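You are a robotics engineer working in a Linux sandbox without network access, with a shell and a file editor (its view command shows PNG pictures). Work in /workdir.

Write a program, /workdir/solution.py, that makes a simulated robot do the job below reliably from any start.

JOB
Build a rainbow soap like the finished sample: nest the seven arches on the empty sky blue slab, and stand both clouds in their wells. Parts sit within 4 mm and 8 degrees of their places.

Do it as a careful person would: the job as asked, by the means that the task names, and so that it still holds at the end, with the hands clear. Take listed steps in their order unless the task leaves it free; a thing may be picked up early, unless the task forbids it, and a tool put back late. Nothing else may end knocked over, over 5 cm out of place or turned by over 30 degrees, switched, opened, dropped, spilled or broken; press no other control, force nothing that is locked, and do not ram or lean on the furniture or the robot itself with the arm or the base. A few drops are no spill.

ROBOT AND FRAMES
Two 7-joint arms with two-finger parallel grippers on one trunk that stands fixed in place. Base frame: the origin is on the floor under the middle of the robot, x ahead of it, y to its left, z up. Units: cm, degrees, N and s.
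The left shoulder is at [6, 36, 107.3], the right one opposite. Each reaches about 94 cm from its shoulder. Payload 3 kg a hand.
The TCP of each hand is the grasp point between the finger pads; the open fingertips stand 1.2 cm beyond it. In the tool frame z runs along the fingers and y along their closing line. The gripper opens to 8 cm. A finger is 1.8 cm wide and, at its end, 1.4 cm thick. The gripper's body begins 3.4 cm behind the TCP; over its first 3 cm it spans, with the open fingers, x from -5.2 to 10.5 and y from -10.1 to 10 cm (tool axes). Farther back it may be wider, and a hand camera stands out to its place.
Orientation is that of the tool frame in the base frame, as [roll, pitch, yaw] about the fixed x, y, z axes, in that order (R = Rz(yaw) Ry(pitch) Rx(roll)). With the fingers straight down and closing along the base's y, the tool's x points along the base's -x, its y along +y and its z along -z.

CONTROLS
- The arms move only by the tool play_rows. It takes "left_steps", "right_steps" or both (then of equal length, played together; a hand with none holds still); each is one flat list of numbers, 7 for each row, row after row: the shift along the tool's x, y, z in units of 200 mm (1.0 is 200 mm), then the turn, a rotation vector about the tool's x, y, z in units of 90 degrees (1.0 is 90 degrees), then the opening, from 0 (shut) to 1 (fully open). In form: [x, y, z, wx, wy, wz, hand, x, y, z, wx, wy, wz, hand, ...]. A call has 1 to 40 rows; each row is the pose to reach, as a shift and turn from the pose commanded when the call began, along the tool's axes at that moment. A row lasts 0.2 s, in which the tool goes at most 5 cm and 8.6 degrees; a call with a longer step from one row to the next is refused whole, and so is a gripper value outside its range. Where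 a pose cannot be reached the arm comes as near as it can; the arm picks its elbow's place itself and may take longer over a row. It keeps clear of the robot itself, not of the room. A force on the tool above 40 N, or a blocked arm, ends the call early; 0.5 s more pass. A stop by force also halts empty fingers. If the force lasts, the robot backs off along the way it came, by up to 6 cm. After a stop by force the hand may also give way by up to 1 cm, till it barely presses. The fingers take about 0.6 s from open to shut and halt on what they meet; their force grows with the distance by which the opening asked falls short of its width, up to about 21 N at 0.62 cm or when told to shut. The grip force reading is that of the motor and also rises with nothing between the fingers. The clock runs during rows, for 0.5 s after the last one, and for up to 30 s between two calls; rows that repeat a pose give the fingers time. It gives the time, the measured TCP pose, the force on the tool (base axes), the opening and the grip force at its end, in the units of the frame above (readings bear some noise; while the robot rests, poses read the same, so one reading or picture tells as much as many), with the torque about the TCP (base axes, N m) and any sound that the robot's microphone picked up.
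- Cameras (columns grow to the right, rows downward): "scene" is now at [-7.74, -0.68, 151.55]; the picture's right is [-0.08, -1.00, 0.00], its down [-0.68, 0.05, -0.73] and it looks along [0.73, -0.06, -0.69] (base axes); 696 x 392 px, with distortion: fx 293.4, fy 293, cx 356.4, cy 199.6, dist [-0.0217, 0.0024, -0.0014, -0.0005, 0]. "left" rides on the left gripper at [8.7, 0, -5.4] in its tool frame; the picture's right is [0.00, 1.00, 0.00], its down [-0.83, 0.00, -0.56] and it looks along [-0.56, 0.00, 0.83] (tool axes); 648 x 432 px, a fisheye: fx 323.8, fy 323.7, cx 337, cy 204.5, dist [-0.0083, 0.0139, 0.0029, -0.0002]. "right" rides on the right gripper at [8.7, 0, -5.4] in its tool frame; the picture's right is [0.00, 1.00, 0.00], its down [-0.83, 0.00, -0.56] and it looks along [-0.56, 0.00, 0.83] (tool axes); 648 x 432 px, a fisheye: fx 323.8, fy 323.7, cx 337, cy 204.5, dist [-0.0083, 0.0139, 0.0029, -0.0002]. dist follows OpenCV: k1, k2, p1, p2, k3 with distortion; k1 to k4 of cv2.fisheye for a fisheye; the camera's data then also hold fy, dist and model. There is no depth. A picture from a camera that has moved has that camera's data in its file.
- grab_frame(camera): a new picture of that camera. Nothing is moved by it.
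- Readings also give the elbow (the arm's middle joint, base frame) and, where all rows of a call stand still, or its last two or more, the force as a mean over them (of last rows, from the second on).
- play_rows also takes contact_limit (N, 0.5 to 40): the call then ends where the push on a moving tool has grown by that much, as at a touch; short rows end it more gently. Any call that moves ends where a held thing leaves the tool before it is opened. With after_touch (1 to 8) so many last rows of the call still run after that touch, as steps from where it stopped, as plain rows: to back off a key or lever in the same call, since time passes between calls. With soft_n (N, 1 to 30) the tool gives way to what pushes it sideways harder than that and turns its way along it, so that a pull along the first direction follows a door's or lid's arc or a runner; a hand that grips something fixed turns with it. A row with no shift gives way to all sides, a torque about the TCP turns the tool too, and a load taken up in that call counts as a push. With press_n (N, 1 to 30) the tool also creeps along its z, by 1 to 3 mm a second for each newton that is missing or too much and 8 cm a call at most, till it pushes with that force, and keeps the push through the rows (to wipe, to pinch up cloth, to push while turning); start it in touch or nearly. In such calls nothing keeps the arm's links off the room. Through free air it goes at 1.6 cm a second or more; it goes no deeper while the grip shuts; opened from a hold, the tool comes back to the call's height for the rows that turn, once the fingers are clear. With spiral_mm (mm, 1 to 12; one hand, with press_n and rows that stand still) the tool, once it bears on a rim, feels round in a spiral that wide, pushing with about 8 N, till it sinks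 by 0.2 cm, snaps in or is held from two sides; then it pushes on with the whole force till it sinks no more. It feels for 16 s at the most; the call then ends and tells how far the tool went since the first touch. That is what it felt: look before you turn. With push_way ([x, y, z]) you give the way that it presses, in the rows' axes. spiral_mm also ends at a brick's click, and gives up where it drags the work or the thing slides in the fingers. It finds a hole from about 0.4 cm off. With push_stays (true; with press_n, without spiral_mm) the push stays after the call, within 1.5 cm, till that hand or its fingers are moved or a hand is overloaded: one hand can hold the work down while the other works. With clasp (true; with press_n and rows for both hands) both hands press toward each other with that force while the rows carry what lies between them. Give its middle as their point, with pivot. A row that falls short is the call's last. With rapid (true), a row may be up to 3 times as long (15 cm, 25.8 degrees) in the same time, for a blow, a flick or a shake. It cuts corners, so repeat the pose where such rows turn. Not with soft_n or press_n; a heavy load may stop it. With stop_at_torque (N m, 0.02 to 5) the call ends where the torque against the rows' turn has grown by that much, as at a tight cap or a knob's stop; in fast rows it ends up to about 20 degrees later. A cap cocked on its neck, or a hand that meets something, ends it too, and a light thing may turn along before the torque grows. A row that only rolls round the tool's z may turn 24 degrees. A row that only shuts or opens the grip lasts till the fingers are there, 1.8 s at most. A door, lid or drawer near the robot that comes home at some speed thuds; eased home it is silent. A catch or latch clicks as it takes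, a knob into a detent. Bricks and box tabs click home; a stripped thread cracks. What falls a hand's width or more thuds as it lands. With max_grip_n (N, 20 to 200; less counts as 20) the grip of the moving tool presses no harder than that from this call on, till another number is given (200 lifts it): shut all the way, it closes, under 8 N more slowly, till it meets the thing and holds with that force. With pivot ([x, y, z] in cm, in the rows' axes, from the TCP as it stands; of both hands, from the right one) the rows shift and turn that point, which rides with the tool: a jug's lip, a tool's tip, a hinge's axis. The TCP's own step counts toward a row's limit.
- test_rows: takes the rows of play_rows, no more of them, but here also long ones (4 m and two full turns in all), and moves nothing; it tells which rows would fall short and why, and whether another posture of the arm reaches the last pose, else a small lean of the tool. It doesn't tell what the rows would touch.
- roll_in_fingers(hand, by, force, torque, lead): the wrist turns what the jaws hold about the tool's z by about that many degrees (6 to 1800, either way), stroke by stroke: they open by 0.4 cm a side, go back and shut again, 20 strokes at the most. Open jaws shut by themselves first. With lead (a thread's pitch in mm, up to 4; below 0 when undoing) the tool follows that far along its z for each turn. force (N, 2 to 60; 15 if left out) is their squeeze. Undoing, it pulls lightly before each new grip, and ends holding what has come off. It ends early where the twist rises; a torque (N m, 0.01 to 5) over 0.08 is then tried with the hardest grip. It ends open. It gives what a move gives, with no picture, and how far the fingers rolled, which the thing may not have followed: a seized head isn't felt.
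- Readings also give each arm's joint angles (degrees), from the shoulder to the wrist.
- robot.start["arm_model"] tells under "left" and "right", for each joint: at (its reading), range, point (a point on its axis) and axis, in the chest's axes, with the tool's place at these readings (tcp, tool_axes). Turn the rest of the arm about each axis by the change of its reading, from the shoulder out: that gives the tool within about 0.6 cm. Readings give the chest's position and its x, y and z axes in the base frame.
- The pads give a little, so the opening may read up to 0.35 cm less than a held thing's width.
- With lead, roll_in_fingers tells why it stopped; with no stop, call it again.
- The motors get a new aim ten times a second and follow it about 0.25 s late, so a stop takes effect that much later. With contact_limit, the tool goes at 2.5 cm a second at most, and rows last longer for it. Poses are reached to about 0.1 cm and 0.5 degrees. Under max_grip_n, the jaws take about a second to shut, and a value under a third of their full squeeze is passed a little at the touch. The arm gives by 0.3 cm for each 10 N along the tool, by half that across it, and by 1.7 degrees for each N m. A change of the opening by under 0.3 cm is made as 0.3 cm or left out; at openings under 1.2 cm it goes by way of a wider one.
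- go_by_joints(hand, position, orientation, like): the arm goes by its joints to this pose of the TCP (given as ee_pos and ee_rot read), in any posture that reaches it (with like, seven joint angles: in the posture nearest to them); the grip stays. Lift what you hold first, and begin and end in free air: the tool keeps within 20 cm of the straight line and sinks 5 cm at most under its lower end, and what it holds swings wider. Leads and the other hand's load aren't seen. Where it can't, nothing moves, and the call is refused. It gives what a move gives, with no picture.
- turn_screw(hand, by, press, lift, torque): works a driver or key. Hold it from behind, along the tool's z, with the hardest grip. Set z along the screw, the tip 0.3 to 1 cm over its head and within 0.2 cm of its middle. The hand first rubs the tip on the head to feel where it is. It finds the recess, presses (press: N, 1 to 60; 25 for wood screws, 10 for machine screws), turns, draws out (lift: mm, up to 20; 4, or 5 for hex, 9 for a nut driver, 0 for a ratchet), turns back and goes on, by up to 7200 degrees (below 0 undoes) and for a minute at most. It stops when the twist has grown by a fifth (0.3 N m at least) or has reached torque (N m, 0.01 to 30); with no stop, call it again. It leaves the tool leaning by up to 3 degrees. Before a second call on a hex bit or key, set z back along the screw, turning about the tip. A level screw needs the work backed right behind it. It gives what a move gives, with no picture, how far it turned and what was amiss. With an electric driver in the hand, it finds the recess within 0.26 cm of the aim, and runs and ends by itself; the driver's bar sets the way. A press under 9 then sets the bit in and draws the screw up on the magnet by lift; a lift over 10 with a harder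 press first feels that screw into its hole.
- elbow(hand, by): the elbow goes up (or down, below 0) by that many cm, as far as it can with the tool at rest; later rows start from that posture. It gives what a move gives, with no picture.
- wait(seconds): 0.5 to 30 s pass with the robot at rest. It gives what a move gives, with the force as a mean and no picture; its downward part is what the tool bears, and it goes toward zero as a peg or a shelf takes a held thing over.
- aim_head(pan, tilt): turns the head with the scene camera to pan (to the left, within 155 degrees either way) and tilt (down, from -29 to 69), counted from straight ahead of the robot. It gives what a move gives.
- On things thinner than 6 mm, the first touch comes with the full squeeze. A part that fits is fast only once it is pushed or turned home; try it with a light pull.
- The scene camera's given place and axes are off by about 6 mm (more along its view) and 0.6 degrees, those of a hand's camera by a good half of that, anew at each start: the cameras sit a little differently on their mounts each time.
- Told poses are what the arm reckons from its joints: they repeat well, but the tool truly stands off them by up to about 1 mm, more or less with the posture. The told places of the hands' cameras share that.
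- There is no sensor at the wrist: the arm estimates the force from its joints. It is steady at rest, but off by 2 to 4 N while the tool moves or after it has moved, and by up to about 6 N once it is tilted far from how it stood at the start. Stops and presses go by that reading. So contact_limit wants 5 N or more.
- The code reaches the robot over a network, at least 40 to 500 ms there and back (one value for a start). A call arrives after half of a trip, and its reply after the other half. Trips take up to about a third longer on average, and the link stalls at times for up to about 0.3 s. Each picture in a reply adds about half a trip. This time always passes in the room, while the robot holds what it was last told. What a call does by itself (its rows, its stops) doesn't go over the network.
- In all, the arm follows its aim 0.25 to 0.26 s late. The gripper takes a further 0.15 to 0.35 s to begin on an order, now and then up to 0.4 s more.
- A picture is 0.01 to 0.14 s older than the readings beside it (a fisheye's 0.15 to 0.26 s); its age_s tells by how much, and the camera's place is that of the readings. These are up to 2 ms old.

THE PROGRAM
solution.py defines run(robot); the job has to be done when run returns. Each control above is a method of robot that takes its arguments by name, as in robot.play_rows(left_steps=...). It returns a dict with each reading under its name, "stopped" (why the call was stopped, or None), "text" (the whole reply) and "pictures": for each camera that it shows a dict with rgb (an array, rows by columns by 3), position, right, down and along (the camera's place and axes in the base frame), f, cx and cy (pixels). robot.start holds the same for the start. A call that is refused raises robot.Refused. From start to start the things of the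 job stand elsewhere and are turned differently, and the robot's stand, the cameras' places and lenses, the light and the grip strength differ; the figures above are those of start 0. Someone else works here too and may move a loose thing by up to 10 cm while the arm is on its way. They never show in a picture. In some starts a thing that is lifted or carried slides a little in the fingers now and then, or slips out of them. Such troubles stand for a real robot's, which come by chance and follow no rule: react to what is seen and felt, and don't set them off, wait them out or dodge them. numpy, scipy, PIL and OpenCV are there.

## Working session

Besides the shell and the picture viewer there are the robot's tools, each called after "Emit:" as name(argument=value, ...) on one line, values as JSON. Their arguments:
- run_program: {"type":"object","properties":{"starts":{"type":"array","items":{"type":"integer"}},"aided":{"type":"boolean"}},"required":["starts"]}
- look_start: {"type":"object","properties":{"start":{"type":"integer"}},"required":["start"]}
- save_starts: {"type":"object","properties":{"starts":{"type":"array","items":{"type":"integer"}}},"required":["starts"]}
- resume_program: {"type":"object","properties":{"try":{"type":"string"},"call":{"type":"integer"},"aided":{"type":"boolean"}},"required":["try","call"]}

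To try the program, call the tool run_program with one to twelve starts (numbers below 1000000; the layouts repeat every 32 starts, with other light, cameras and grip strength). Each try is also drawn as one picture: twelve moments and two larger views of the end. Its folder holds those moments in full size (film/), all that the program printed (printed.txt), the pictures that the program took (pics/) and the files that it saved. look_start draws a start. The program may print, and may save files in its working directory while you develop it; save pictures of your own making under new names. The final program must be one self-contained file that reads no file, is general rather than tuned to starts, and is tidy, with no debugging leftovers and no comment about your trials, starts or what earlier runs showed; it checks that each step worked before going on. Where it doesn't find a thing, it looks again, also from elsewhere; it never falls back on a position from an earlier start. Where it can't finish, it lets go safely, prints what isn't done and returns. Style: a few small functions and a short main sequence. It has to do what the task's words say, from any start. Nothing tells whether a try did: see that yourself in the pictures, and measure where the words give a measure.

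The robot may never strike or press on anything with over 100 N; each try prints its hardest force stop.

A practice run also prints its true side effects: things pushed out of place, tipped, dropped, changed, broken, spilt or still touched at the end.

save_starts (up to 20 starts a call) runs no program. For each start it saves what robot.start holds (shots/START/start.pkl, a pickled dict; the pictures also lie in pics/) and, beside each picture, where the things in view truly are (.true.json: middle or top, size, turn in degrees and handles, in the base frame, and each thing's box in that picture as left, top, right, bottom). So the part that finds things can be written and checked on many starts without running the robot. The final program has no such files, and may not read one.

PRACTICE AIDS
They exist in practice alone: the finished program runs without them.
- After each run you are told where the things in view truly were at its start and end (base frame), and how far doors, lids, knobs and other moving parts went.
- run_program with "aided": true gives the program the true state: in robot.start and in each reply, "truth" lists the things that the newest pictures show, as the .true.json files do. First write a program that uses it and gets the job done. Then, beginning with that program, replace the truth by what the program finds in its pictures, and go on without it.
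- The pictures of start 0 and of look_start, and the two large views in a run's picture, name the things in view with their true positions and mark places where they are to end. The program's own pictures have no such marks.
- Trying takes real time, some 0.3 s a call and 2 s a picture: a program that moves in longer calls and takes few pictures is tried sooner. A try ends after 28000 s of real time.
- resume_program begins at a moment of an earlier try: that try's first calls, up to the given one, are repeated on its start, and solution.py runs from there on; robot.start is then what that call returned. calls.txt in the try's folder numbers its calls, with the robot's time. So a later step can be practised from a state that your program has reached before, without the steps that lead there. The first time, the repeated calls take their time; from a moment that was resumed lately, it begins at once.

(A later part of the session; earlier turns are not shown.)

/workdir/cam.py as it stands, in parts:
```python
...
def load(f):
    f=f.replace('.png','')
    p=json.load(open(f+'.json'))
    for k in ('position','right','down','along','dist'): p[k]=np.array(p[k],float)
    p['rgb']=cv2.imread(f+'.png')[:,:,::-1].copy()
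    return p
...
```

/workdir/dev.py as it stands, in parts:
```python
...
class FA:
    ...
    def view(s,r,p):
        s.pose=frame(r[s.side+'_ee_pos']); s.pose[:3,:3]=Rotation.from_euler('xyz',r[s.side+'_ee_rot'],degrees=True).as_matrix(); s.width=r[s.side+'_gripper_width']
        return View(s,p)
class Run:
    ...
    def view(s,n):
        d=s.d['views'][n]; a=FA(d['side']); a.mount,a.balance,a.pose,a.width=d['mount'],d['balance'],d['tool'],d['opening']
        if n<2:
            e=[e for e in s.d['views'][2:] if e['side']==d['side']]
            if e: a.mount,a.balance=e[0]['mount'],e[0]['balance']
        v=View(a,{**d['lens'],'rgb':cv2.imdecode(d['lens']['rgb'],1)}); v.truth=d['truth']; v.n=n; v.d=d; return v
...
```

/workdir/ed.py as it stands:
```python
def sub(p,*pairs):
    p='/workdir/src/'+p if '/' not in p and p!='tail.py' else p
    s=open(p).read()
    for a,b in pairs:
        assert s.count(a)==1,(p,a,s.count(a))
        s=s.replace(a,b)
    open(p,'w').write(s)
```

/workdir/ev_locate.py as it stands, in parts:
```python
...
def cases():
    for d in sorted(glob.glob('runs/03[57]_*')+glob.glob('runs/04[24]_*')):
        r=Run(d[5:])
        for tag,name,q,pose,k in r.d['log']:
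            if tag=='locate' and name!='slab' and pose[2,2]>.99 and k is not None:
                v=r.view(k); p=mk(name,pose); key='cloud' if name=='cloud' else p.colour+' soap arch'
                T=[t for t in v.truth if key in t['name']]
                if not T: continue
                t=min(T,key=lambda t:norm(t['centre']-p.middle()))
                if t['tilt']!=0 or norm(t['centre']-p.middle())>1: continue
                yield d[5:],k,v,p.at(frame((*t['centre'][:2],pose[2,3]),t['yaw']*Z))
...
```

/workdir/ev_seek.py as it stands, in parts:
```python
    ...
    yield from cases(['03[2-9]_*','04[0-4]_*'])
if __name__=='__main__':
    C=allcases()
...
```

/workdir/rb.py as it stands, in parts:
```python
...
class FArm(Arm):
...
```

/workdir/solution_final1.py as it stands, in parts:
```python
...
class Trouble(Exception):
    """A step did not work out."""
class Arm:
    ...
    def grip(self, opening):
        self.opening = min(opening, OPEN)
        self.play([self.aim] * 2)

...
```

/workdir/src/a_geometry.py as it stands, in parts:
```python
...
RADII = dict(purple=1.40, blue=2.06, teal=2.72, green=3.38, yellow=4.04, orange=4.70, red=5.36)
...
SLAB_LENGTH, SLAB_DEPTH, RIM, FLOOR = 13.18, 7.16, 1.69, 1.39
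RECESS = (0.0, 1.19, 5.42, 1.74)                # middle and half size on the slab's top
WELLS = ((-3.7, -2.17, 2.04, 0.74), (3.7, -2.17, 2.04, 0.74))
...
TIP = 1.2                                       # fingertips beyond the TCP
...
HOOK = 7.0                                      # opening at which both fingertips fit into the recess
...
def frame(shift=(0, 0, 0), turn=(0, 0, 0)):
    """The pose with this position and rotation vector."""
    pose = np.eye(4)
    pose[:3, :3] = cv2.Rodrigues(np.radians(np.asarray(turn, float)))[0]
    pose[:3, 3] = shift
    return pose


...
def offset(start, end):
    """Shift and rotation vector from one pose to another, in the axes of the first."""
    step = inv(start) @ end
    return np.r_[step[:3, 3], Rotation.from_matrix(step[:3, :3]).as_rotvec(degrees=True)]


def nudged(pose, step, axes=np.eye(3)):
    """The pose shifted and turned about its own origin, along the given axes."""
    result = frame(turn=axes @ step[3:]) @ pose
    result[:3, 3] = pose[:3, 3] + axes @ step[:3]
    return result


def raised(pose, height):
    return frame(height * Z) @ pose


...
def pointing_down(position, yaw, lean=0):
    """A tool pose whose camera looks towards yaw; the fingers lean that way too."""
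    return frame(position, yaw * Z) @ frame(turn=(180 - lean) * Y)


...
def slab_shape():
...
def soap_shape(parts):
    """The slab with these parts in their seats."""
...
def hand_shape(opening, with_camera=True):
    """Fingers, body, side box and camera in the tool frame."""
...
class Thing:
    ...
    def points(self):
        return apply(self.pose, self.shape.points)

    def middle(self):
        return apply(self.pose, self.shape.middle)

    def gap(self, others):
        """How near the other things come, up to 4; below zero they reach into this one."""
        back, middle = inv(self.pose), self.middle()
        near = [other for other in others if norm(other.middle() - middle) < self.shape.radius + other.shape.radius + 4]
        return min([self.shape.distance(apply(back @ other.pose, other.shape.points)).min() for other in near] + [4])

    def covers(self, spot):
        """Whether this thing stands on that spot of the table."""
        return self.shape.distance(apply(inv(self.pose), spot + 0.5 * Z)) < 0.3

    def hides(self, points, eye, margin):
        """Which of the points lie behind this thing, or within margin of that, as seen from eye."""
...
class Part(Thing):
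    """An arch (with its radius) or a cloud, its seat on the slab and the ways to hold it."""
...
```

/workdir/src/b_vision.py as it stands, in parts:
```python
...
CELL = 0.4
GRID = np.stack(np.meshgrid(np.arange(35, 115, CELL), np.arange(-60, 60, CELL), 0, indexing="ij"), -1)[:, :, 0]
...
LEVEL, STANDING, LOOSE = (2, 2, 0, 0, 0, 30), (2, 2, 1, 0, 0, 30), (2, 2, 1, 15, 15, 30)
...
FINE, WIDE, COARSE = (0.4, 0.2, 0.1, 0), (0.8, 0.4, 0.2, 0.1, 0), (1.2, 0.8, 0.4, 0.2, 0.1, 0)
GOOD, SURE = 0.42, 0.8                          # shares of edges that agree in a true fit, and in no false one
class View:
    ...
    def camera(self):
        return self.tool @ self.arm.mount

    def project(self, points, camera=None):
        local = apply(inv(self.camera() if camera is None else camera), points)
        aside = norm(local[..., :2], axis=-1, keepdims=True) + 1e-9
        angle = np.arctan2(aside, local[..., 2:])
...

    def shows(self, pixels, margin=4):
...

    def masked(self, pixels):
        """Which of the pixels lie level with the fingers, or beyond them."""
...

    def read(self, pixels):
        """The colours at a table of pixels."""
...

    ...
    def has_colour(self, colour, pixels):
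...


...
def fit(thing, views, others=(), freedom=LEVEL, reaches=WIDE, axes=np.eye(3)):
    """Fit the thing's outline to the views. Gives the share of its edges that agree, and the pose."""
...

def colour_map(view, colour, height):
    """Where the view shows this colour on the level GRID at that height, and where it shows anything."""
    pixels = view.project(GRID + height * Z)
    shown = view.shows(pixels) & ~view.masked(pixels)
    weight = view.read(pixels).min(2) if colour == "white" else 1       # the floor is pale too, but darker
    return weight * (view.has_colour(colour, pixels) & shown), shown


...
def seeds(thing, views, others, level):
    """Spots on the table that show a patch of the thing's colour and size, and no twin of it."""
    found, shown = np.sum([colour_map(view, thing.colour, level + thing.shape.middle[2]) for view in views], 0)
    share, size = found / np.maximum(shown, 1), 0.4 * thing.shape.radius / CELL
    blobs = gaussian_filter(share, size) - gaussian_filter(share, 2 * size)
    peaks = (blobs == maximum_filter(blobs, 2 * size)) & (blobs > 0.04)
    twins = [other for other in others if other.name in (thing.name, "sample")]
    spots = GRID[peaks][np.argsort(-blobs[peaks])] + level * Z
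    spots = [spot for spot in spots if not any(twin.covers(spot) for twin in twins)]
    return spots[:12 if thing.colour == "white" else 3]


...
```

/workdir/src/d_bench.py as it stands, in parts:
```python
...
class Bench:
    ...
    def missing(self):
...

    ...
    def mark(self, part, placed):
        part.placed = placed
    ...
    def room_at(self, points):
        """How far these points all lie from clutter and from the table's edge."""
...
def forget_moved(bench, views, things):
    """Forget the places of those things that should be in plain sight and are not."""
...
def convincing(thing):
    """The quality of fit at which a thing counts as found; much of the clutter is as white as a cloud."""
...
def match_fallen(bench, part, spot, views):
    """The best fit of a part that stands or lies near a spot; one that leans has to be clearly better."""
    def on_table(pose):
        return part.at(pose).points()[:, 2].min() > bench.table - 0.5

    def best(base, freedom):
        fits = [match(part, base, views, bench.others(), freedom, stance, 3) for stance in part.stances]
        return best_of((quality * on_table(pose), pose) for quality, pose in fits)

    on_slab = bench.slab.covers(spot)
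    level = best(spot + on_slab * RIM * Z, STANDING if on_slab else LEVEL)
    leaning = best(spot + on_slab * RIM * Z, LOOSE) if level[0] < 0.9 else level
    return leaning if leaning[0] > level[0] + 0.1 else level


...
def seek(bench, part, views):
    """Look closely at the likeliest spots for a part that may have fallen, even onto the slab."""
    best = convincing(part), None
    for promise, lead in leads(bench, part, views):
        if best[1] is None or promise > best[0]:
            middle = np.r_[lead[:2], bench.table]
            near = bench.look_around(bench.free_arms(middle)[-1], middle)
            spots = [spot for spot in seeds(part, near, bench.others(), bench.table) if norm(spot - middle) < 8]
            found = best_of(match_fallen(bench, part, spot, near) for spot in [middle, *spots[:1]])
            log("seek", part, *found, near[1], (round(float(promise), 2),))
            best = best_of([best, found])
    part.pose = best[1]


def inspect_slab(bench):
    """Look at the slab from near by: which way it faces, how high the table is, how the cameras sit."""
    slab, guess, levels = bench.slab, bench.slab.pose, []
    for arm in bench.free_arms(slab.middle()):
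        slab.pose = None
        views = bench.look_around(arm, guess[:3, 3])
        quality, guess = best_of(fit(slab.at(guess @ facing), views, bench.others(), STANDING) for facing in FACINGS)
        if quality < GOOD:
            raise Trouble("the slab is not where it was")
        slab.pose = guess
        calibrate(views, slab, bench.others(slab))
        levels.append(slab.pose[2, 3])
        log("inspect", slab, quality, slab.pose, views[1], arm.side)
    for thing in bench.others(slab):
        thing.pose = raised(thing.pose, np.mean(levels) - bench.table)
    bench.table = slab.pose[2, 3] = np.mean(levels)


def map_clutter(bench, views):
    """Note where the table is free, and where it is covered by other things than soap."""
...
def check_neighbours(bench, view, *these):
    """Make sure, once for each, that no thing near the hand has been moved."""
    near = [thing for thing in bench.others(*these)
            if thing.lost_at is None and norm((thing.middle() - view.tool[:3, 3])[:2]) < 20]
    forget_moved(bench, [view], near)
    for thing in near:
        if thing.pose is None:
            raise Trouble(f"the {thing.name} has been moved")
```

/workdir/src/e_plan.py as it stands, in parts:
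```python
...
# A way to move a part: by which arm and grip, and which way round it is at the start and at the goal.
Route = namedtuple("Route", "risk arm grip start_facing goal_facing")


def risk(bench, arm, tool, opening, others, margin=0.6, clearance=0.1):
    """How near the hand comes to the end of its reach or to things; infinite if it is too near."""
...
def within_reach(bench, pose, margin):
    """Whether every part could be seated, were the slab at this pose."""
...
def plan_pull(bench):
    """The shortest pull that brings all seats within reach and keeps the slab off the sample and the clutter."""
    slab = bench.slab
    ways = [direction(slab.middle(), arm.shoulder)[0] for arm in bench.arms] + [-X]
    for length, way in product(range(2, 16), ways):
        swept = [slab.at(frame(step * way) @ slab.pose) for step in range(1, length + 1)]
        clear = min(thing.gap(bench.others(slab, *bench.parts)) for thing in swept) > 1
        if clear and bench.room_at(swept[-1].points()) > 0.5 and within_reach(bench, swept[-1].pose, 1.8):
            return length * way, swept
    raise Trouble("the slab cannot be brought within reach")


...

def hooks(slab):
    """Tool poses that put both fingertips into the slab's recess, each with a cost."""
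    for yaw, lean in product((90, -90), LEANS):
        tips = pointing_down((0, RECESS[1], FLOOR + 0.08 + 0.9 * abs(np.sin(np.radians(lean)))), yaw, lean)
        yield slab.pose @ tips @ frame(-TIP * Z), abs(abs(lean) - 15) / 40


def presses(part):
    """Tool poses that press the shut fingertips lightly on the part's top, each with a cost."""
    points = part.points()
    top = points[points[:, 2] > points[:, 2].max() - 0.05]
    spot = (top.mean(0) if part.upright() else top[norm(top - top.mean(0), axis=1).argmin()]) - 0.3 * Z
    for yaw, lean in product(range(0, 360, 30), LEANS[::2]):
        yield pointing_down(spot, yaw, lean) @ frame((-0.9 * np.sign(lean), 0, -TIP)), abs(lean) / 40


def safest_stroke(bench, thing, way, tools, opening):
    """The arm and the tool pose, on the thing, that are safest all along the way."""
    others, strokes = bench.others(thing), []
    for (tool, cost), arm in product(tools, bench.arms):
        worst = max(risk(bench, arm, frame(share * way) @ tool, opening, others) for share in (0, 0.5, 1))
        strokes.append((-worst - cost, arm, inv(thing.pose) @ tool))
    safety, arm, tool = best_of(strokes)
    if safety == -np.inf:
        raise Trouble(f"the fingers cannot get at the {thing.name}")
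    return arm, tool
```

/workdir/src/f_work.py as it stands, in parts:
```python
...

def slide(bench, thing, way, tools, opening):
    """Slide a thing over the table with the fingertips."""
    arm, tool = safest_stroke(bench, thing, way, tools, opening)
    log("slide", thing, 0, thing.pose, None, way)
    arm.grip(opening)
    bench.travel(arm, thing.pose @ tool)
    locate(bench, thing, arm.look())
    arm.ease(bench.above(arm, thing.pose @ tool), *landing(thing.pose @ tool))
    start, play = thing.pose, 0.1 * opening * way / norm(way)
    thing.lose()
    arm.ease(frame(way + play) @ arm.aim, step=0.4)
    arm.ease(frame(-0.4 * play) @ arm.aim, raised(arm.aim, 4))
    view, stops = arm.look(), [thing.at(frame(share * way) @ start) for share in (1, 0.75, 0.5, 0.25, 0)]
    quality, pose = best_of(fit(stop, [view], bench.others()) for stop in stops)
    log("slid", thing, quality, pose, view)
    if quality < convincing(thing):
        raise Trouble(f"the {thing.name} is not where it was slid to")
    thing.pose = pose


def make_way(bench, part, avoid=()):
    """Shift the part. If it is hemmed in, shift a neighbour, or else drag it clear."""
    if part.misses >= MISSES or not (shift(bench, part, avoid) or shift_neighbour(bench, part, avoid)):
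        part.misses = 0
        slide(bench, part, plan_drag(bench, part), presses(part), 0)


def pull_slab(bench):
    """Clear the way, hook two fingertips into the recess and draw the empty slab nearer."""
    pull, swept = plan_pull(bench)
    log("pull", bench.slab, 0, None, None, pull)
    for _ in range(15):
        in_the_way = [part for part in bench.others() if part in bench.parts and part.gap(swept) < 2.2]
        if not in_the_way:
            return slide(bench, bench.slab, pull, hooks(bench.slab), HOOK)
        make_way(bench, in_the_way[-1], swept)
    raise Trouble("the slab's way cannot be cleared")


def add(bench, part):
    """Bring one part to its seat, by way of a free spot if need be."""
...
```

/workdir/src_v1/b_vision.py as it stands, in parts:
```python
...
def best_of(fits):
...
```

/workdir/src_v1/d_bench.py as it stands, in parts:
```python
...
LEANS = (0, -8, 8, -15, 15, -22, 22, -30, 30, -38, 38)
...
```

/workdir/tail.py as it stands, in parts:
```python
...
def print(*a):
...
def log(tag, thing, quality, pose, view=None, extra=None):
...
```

```bash
cd /workdir && python3 - <<'E'
from ed import sub
sub('b_vision.py',
('''def colour_map(view, colour, height):
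    """Where the view shows this colour on the level GRID at that height, and where it shows anything."""
    pixels = view.project(GRID + height * Z)
    shown = view.shows(pixels) & ~view.masked(pixels)
    weight = view.read(pixels).min(2) if colour == "white" else 1       # the floor is pale too, but darker
    return weight * (view.has_colour(colour, pixels) & shown), shown
''','''def colour_map(view, colour, height, ignored=()):
    """Where the view shows this colour on the level GRID at that height, and where it shows anything."""
    pixels = view.project(GRID + height * Z)
    shown = view.shows(pixels) & ~view.masked(pixels)
    found = view.has_colour(colour, pixels) & shown
    for thing in ignored:
        found[found] = ~thing.hides(GRID[found] + height * Z, view.camera()[:3, 3], 0.3)
    weight = view.read(pixels).min(2) if colour == "white" else 1       # the floor is pale too, but darker
    return weight * found, shown
'''),
('''    """Spots on the table that show a patch of the thing's colour and size, and no twin of it."""
    found, shown = np.sum([colour_map(view, thing.colour, level + thing.shape.middle[2]) for view in views], 0)
    share, size = found / np.maximum(shown, 1), 0.4 * thing.shape.radius / CELL
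    blobs = gaussian_filter(share, size) - gaussian_filter(share, 2 * size)
    peaks = (blobs == maximum_filter(blobs, 2 * size)) & (blobs > 0.04)
    twins = [other for other in others if other.name in (thing.name, "sample")]
    spots = GRID[peaks][np.argsort(-blobs[peaks])] + level * Z
    spots = [spot for spot in spots if not any(twin.covers(spot) for twin in twins)]
    return spots[:12 if thing.colour == "white" else 3]
''','''    """Spots on the table that show a patch of the thing's colour and size, and no twin of it."""
    twins = [other for other in others if other.name in (thing.name, "sample")]
    found, shown = np.sum([colour_map(view, thing.colour, level + thing.shape.middle[2], twins) for view in views], 0)
    spread = 1.75 if thing.colour in RADII and thing.lost_at is not None else 1     # a fallen arch shows as a ring
    share, size = found / np.maximum(shown, 1), 0.4 * spread * thing.shape.radius / CELL
    blobs = gaussian_filter(share, size) - gaussian_filter(share, 2 * size)
    peaks = (blobs == maximum_filter(blobs, 2 * size)) & (blobs > 0.04 / spread ** 2)
    return list(GRID[peaks][np.argsort(-blobs[peaks])] + level * Z)[:12 if thing.colour == "white" else 3]
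'''))
sub('d_bench.py',
('''    on_slab = bench.slab.covers(spot)
''','''    on_slab = any(slab.covers(spot) for slab in bench.others(*bench.parts))
'''),
('''            found = best_of(match_fallen(bench, part, spot, near) for spot in [middle, *spots[:1]])
''','''            starts = [middle, *spots[:1]]
            found = best_of(match_fallen(bench, part, start, near) for start in starts)
            if spots and found[0] < convincing(part):
                starts = spots[0] + np.random.normal(0, 0.25 * part.shape.radius, (2, 3)) * (X + Y)
                found = best_of(match_fallen(bench, part, start, near) for start in starts)
'''),
('''    for thing in bench.others(slab):
        thing.pose = raised(thing.pose, np.mean(levels) - bench.table)
    bench.table = slab.pose[2, 3] = np.mean(levels)
''','''    for thing in bench.others():
        thing.pose = raised(thing.pose, np.mean(levels) - (bench.table if thing in bench.parts else thing.pose[2, 3]))
    bench.table = np.mean(levels)
    refine(bench, bench.others(slab), views)


def refine(bench, things, views):
    """Measure anew those of the things that the views show well."""
    for thing in things:
        quality, pose = fit(thing, views, bench.others(thing), LEVEL, FINE)
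        log("refine", thing, quality, pose, views[0], offset(thing.pose, pose))
        if quality > (SURE if thing in bench.parts else GOOD):
            thing.pose = pose
'''),
('''    """Make sure, once for each, that no thing near the hand has been moved."""
    near = [thing for thing in bench.others(*these)
            if thing.lost_at is None and norm((thing.middle() - view.tool[:3, 3])[:2]) < 20]
    forget_moved(bench, [view], near)
    for thing in near:
        if thing.pose is None:
            raise Trouble(f"the {thing.name} has been moved")
''','''    """Measure the parts next to the hand anew. Make sure, once for each, that no thing near it has been moved."""
    def within(distance):
        return [thing for thing in bench.others(*these) if norm((thing.middle() - view.tool[:3, 3])[:2]) < distance]

    refine(bench, [thing for thing in within(10) if thing in bench.parts], [view])
    near = [thing for thing in within(20) if thing.lost_at is None]
    forget_moved(bench, [view], near)
    for thing in near:
        if thing.pose is None:
            raise Trouble(f"the {thing.name} has been moved")
'''))
sub('e_plan.py',
('''def hooks(slab):
    """Tool poses that put both fingertips into the slab's recess, each with a cost."""
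    for yaw, lean in product((90, -90), LEANS):
        tips = pointing_down((0, RECESS[1], FLOOR + 0.08 + 0.9 * abs(np.sin(np.radians(lean)))), yaw, lean)
        yield slab.pose @ tips @ frame(-TIP * Z), abs(abs(lean) - 15) / 40
''','''def hooks(slab, way):
    """Ways to put the fingertips into the slab's recess: spread along it, or else shut, in its leading end."""
    end = (RECESS[2] - 1.5) * np.sign(way @ slab.pose[:3, 0])
    for (x, yaw, opening), turn, lean in product(((0, 90, HOOK), (end, 0, 0)), (0, 180), LEANS):
        tips = pointing_down((x, RECESS[1], FLOOR + 0.08 + 0.9 * abs(np.sin(np.radians(lean)))), yaw + turn, lean)
        yield Stroke(abs(abs(lean) - 15) / 40 + 2 * (not opening), None, tips @ frame(-TIP * Z), opening, 0.7)
'''),
('''    """Tool poses that press the shut fingertips lightly on the part's top, each with a cost."""
''','''    """Ways to press the shut fingertips lightly on the part's top."""
'''),
('''        yield pointing_down(spot, yaw, lean) @ frame((-0.9 * np.sign(lean), 0, -TIP)), abs(lean) / 40
''','''        tool = pointing_down(spot, yaw, lean) @ frame((-0.9 * np.sign(lean), 0, -TIP))
        yield Stroke(abs(lean) / 40, None, inv(part.pose) @ tool, 0, 0)
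'''),
('''def safest_stroke(bench, thing, way, tools, opening):
    """The arm and the tool pose, on the thing, that are safest all along the way."""
    others, strokes = bench.others(thing), []
    for (tool, cost), arm in product(tools, bench.arms):
        worst = max(risk(bench, arm, frame(share * way) @ tool, opening, others) for share in (0, 0.5, 1))
        strokes.append((-worst - cost, arm, inv(thing.pose) @ tool))
    safety, arm, tool = best_of(strokes)
    if safety == -np.inf:
        raise Trouble(f"the fingers cannot get at the {thing.name}")
    return arm, tool
''','''def safest_stroke(bench, thing, way, strokes, others):
    """The stroke, with its arm, that is safest all along the way, if there is one."""
    found = []
    for stroke, arm in product(strokes, bench.arms):
        tools = (frame(share * way) @ thing.pose @ stroke.tool for share in (0, 0.5, 1))
        worst = max(risk(bench, arm, tool, stroke.opening, others) for tool in tools)
        found.append(stroke._replace(risk=stroke.risk + worst, arm=arm))
    return min((stroke for stroke in found if stroke.risk < np.inf), key=lambda stroke: stroke.risk, default=None)
'''),
('''Route = namedtuple("Route", "risk arm grip start_facing goal_facing")
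''','''Route = namedtuple("Route", "risk arm grip start_facing goal_facing")
# A way to slide a thing: by which arm, the tool's pose on it, and how far the fingers go before it follows.
Stroke = namedtuple("Stroke", "risk arm tool opening play")
'''),
('''    """The shortest pull that brings all seats within reach and keeps the slab off the sample and the clutter."""
    slab = bench.slab
''','''    """The shortest pull that brings all seats within reach and keeps the slab off the sample and the clutter."""
    slab, fixed = bench.slab, bench.others(bench.slab, *bench.parts)
'''),
('''        clear = min(thing.gap(bench.others(slab, *bench.parts)) for thing in swept) > 1
        if clear and bench.room_at(swept[-1].points()) > 0.5 and within_reach(bench, swept[-1].pose, 1.8):
            return length * way, swept
''','''        clear = min(thing.gap(fixed) for thing in swept) > 1 and bench.room_at(swept[-1].points()) > 0.5
        if clear and within_reach(bench, swept[-1].pose, 1.8):
            stroke = safest_stroke(bench, slab, length * way, hooks(slab, way), fixed)
            if stroke:
                hand = hand_shape(stroke.opening)
                hands = [Thing("hand", None, hand, thing.pose @ stroke.tool) for thing in (slab, *swept)]
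                return length * way, swept, hands
'''))
sub('f_work.py',
('''def slide(bench, thing, way, tools, opening):
    """Slide a thing over the table with the fingertips."""
    arm, tool = safest_stroke(bench, thing, way, tools, opening)
    log("slide", thing, 0, thing.pose, None, way)
    arm.grip(opening)
''','''def slide(bench, thing, way, strokes):
    """Slide a thing over the table with the fingertips."""
    stroke = safest_stroke(bench, thing, way, strokes, bench.others(thing))
    if not stroke:
        raise Trouble(f"the fingers cannot get at the {thing.name}")
    arm, tool = stroke.arm, stroke.tool
    log("slide", thing, 0, thing.pose, None, np.r_[way, stroke.opening, stroke.risk])
    arm.grip(stroke.opening)
'''),
('''0.1 * opening * way / norm(way)''','''stroke.play * way / norm(way)'''),
('''presses(part), 0)''','''presses(part))'''),
('''    """Clear the way, hook two fingertips into the recess and draw the empty slab nearer."""
    pull, swept = plan_pull(bench)
''','''    """Clear the way, hook the fingertips into the recess and draw the empty slab nearer."""
    pull, swept, hands = plan_pull(bench)
'''),
('''        in_the_way = [part for part in bench.others() if part in bench.parts and part.gap(swept) < 2.2]
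        if not in_the_way:
            return slide(bench, bench.slab, pull, hooks(bench.slab), HOOK)
        make_way(bench, in_the_way[-1], swept)
''','''        loose = [part for part in bench.others() if part in bench.parts]
        in_the_way = [part for part in loose if part.gap(swept) < 2.2]
        if not in_the_way and safest_stroke(bench, bench.slab, pull, hooks(bench.slab, pull), bench.others(bench.slab)):
            return slide(bench, bench.slab, pull, hooks(bench.slab, pull))
        in_the_way = in_the_way or [part for part in loose if min(hand.gap([part]) for hand in hands) < 0.3]
        make_way(bench, in_the_way[-1], [*swept, *hands])
'''))
E
cat > simplan.py <<'E'
# ideal execution of the plans, on logged layouts, with random changes
import sys,time,glob,collections
import rb,dev
from rb import *
G=dev.__dict__
def fake_take(bench,part,route):
    part.pose,part.tries=part.pose@route.start_facing,part.tries+1; route.arm.load=part; STEPS.append('t')
def fake_seat(bench,arm,facing):
    part,arm.load=arm.load,None; part.pose=bench.slab.pose@part.seat; bench.mark(part,True); STEPS[-1]='.'
def fake_down(bench,arm,goal):
    arm.load.pose=goal; STEPS[-1]=arm.load.colour[0]; arm.load=None
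def fake_slide(bench,thing,way,strokes):
    s=safest_stroke(bench,thing,way,strokes,bench.others(thing))
    if not s: raise Trouble('cannot get at '+thing.name)
    thing.pose=frame(way)@thing.pose; STEPS.append('[%s %.0f o%d]'%(thing.name[:4],norm(way),s.opening))
G.update(take=fake_take,seat=fake_seat,set_down=fake_down,slide=fake_slide)
def layouts():
    D={}
    for d in sorted(glob.glob('runs/03[5-7]_*')+glob.glob('runs/04[24]_*')):
        D[int(d.split('start')[1])%32]=d[5:]
    return D
def world(run):
    r=Run(run); first=min(k for t,n,q,p,k in r.d['log'] if t=='locate' and k is not None)
    L=r.d['log']; cut=min(i for i,e in enumerate(L) if e[0] in ('pull','routes','shift'))
    b=Bench.__new__(Bench); b.arms=[FArm('right'),FArm('left')]
    b.parts=[Part(c,RECESS) for c in RADII]+[Part('white',w) for w in WELLS]
    b.slab=Thing('slab','sky',slab_shape()); b.sample=Thing('sample','sky',soap_shape(b.parts)); nc=0
    for t,n,q,p,k in L[:cut]:
        if p is None or q<.42 or t=='refine': continue
        if n=='slab': b.slab.pose=p.copy()
        elif n=='sample': b.sample.pose=p.copy()
        elif n=='cloud':
            if q>.8 and nc<2: b.parts[7+nc].pose=p.copy(); nc+=1
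        else: b.parts[list(RADII).index(n.split()[0])].pose=p.copy()
    b.table=76.
    for t in b.others(): t.pose[2,3]=76.
    map_clutter(b,[r.view(0),r.view(1)]); return b
def jiggle(b,t,rng,dist,turn):
    old=t.pose
    for _ in range(200):
        a=rng.uniform(0,6.283); t.pose=nudged(old,np.r_[rng.uniform(0,dist)*np.array([np.cos(a),np.sin(a)]),0,0,0,rng.uniform(-turn,turn)])
        if t.gap(b.others(t))>1 and all(o.gap([t])>1 for o in b.others(t)) and b.room_at(t.points())>.5 and min(norm((t.middle()-a.shoulder)[:2]) for a in b.arms)<84: return
    t.pose=old
if __name__=='__main__':
    D=layouts()
    for seed in eval(sys.argv[2]):
        for n in (eval(sys.argv[1]) or sorted(D)):
            b=world(D[n]); rng=np.random.default_rng(seed*100+n); STEPS=[]; t0=time.time()
            if b.missing(): print(n,'missing'); continue
            if seed:
                jiggle(b,b.slab,rng,6,180 if seed%2 else 25)
                for i in rng.choice(9,3): jiggle(b,b.parts[i],rng,10,90)
            s0=b.slab.pose.copy()
            try:
                if not within_reach(b,b.slab.pose,1): pull_slab(b)
                for p in b.parts: add(b,p)
                res='ok'
            except Exception as e: res='FAIL '+repr(e)
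            print(seed,n,s0[:2,3].round(),round(yaw(s0)),''.join(STEPS),res,round(time.time()-t0),flush=True)
E
(OMP_NUM_THREADS=1 timeout 560 python3 simplan.py "[]" "[0]" > o1.txt 2>&1 &) ; OMP_NUM_THREADS=1 timeout 560 python3 simplan.py "[]" "[1]" > o2.txt 2>&1; cat o1.txt o2.txt
```

```text
0 1 [79. -3.] -89 ptw[slab 2 o7]......... ok 7
0 2 [ 79. -10.] -78 ......... ok 3
0 5 [79. -9.] -85 ......... ok 4
6 missing
0 7 [ 84. -14.] -96 p[slab 2 o7]......r... ok 5
0 8 [ 79. -10.] -180 bw[slab 5 o7]......... ok 13
0 9 [ 74. -10.] -146 ......... ok 4
0 10 [ 74. -10.] -101 ......... ok 3
0 11 [75. -2.] -88 ......... ok 4
0 12 [73. -7.] -83 ......... ok 5
0 13 [85. -9.] -87 bww[slab 6 o7]......r... ok 8
0 14 [ 75. -11.] -87 ......... ok 4
0 15 [70.  1.] -93 ......... ok 4
0 16 [75. -3.] -87 ......... ok 4
0 17 [69. -7.] -93 ......... ok 4
0 18 [ 75. -16.] -93 p......... ok 5
0 19 [75. -8.] -86 ......... ok 5
0 20 [80. -0.] -83 w[slab 3 o7]p......... ok 11
0 21 [84. -1.] -88 btow[slab 8 o7]......... ok 8
0 24 [79.  1.] -99 tw[slab 3 o7]......... ok 8
0 25 [ 85. -16.] -87 pbww[slab 4 o7].b........ ok 8
0 28 [80.  2.] -85 bw[slab 3 o7]p.b........ ok 11
0 30 [78.  6.] -91 p......... ok 13
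0 31 [83.  8.] -173 bg[slab 8 o0]........w. ok 12
1 1 [79.  1.] 75 opbtyw[slab 14 o7].......w.w. ok 30
1 2 [81. -7.] 39 ow[slab 8 o7]......... ok 12
1 5 [77. -9.] 169 ow[slab 6 o7]........w. ok 12
6 missing
1 7 [ 83. -17.] 111 p[teal 4 o0]yo[slab 14 o7]......... ok 17
1 8 [78. -9.] 27 w[slab 3 o7]p..t....... ok 13
1 9 [72. -7.] 104 poww[slab 6 o7]......... ok 21
1 10 [77. -9.] -105 o.....o.... ok 5
1 11 [76. -1.] -86 ......... ok 5
1 12 [77. -4.] 24 w[slab 4 o7]......... ok 13
1 13 [84. -9.] 109  FAIL Trouble('the slab cannot be brought within reach') 11
1 14 [ 75. -12.] -111 ......... ok 3
1 15 [70.  1.] 129 pww[slab 2 o7].......w.. ok 17
1 16 [75. -3.] -147 ......... ok 5
1 17 [74. -7.] 51 ow[slab 4 o7]......... ok 11
1 18 [ 76. -13.] 101 pbt[slab 8 o7]......... ok 15
1 19 [79. -9.] 28 tww[slab 4 o7].......w.. ok 12
1 20 [78. -3.] -60 to[slab 2 o7].......w.. ok 8
1 21 [83. -3.] 29 btow[slab 10 o0]......... ok 18
1 24 [81.  4.] -120 t[slab 5 o7]......... ok 7
1 25 [ 87. -16.] 93  FAIL Trouble('the slab cannot be brought within reach') 12
1 28 [78. -0.] -109 ......r..w. ok 6
1 30 [78.  6.] -161 [oran 4 o0][oran 4 o0][oran 4 o0][oran 4 o0][oran 4 o0][oran 4 o0][oran 4 o0][oran 4 o0][oran 4 o0][oran 4 o0][oran 4 o0][oran 4 o0][oran 4 o0][oran 4 o0][oran 4 o0] FAIL Trouble("the slab's way cannot be cleared") 40
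1 31 [84.  8.] 2 bg[oran 4 o0][oran 4 o0][oran 4 o0][oran 4 o0][oran 4 o0][oran 4 o0][oran 4 o0][oran 4 o0][oran 4 o0][oran 4 o0][oran 4 o0][oran 4 o0][oran 4 o0] FAIL Trouble("the slab's way cannot be cleared") 39
```

```bash
cd /workdir && ls && wc -l src/*.py && cat mk.sh mkfinal.sh
```

```text
ba.py
cam.py
dev.py
devarm.py
ed.py
ev_dusk.py
ev_locate.py
ev_search.py
ev_seat.pkl
ev_seat.py
ev_seek.py
ev_slab.py
exp_cloud.py
exp_drag.py
exp_drop.py
exp_drop2.py
exp_elbow.py
exp_hull.py
exp_lay.py
exp_pull.py
exp_resume.py
exp_slip.py
exp_stop.py
exp_touch.py
exp_tumble.py
m2.py
maps.py
mk.sh
mkdrop.sh
mkdrop2.sh
mkfinal.sh
mklay.sh
mkresume.sh
mktumble.sh
mont.py
mp.py
o1.txt
o2.txt
off28.py
offpic.py
pics
plan_test.py
pv.py
rb.py
reach.py
runs
shots
simplan.py
solution.py
solution_fallback1.py
solution_final1.py
src
src_v1
src_v2
src_v3
st.py
start0
sv.py
t.py
t2.py
t3.py
t4.py
t5.py
tab.py
tail.py
tail_survey.py
truth.py
tumble_solution.bak
v
  363 src/a_geometry.py
  223 src/b_vision.py
   95 src/c_arm.py
  259 src/d_bench.py
  159 src/e_plan.py
  255 src/f_work.py
 1354 total
#!/bin/bash
cd /workdir; cat src/*.py tail.py > solution.py; python3 -m pyflakes solution.py 2>/dev/null; python3 -c "import ast;ast.parse(open('solution.py').read())"
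#!/bin/bash
cd /workdir; cat src/*.py | grep -v '^ *log(' > solution.py; python3 -m pyflakes solution.py; python3 -c "import ast;ast.parse(open('solution.py').read())"; wc -l solution.py
```

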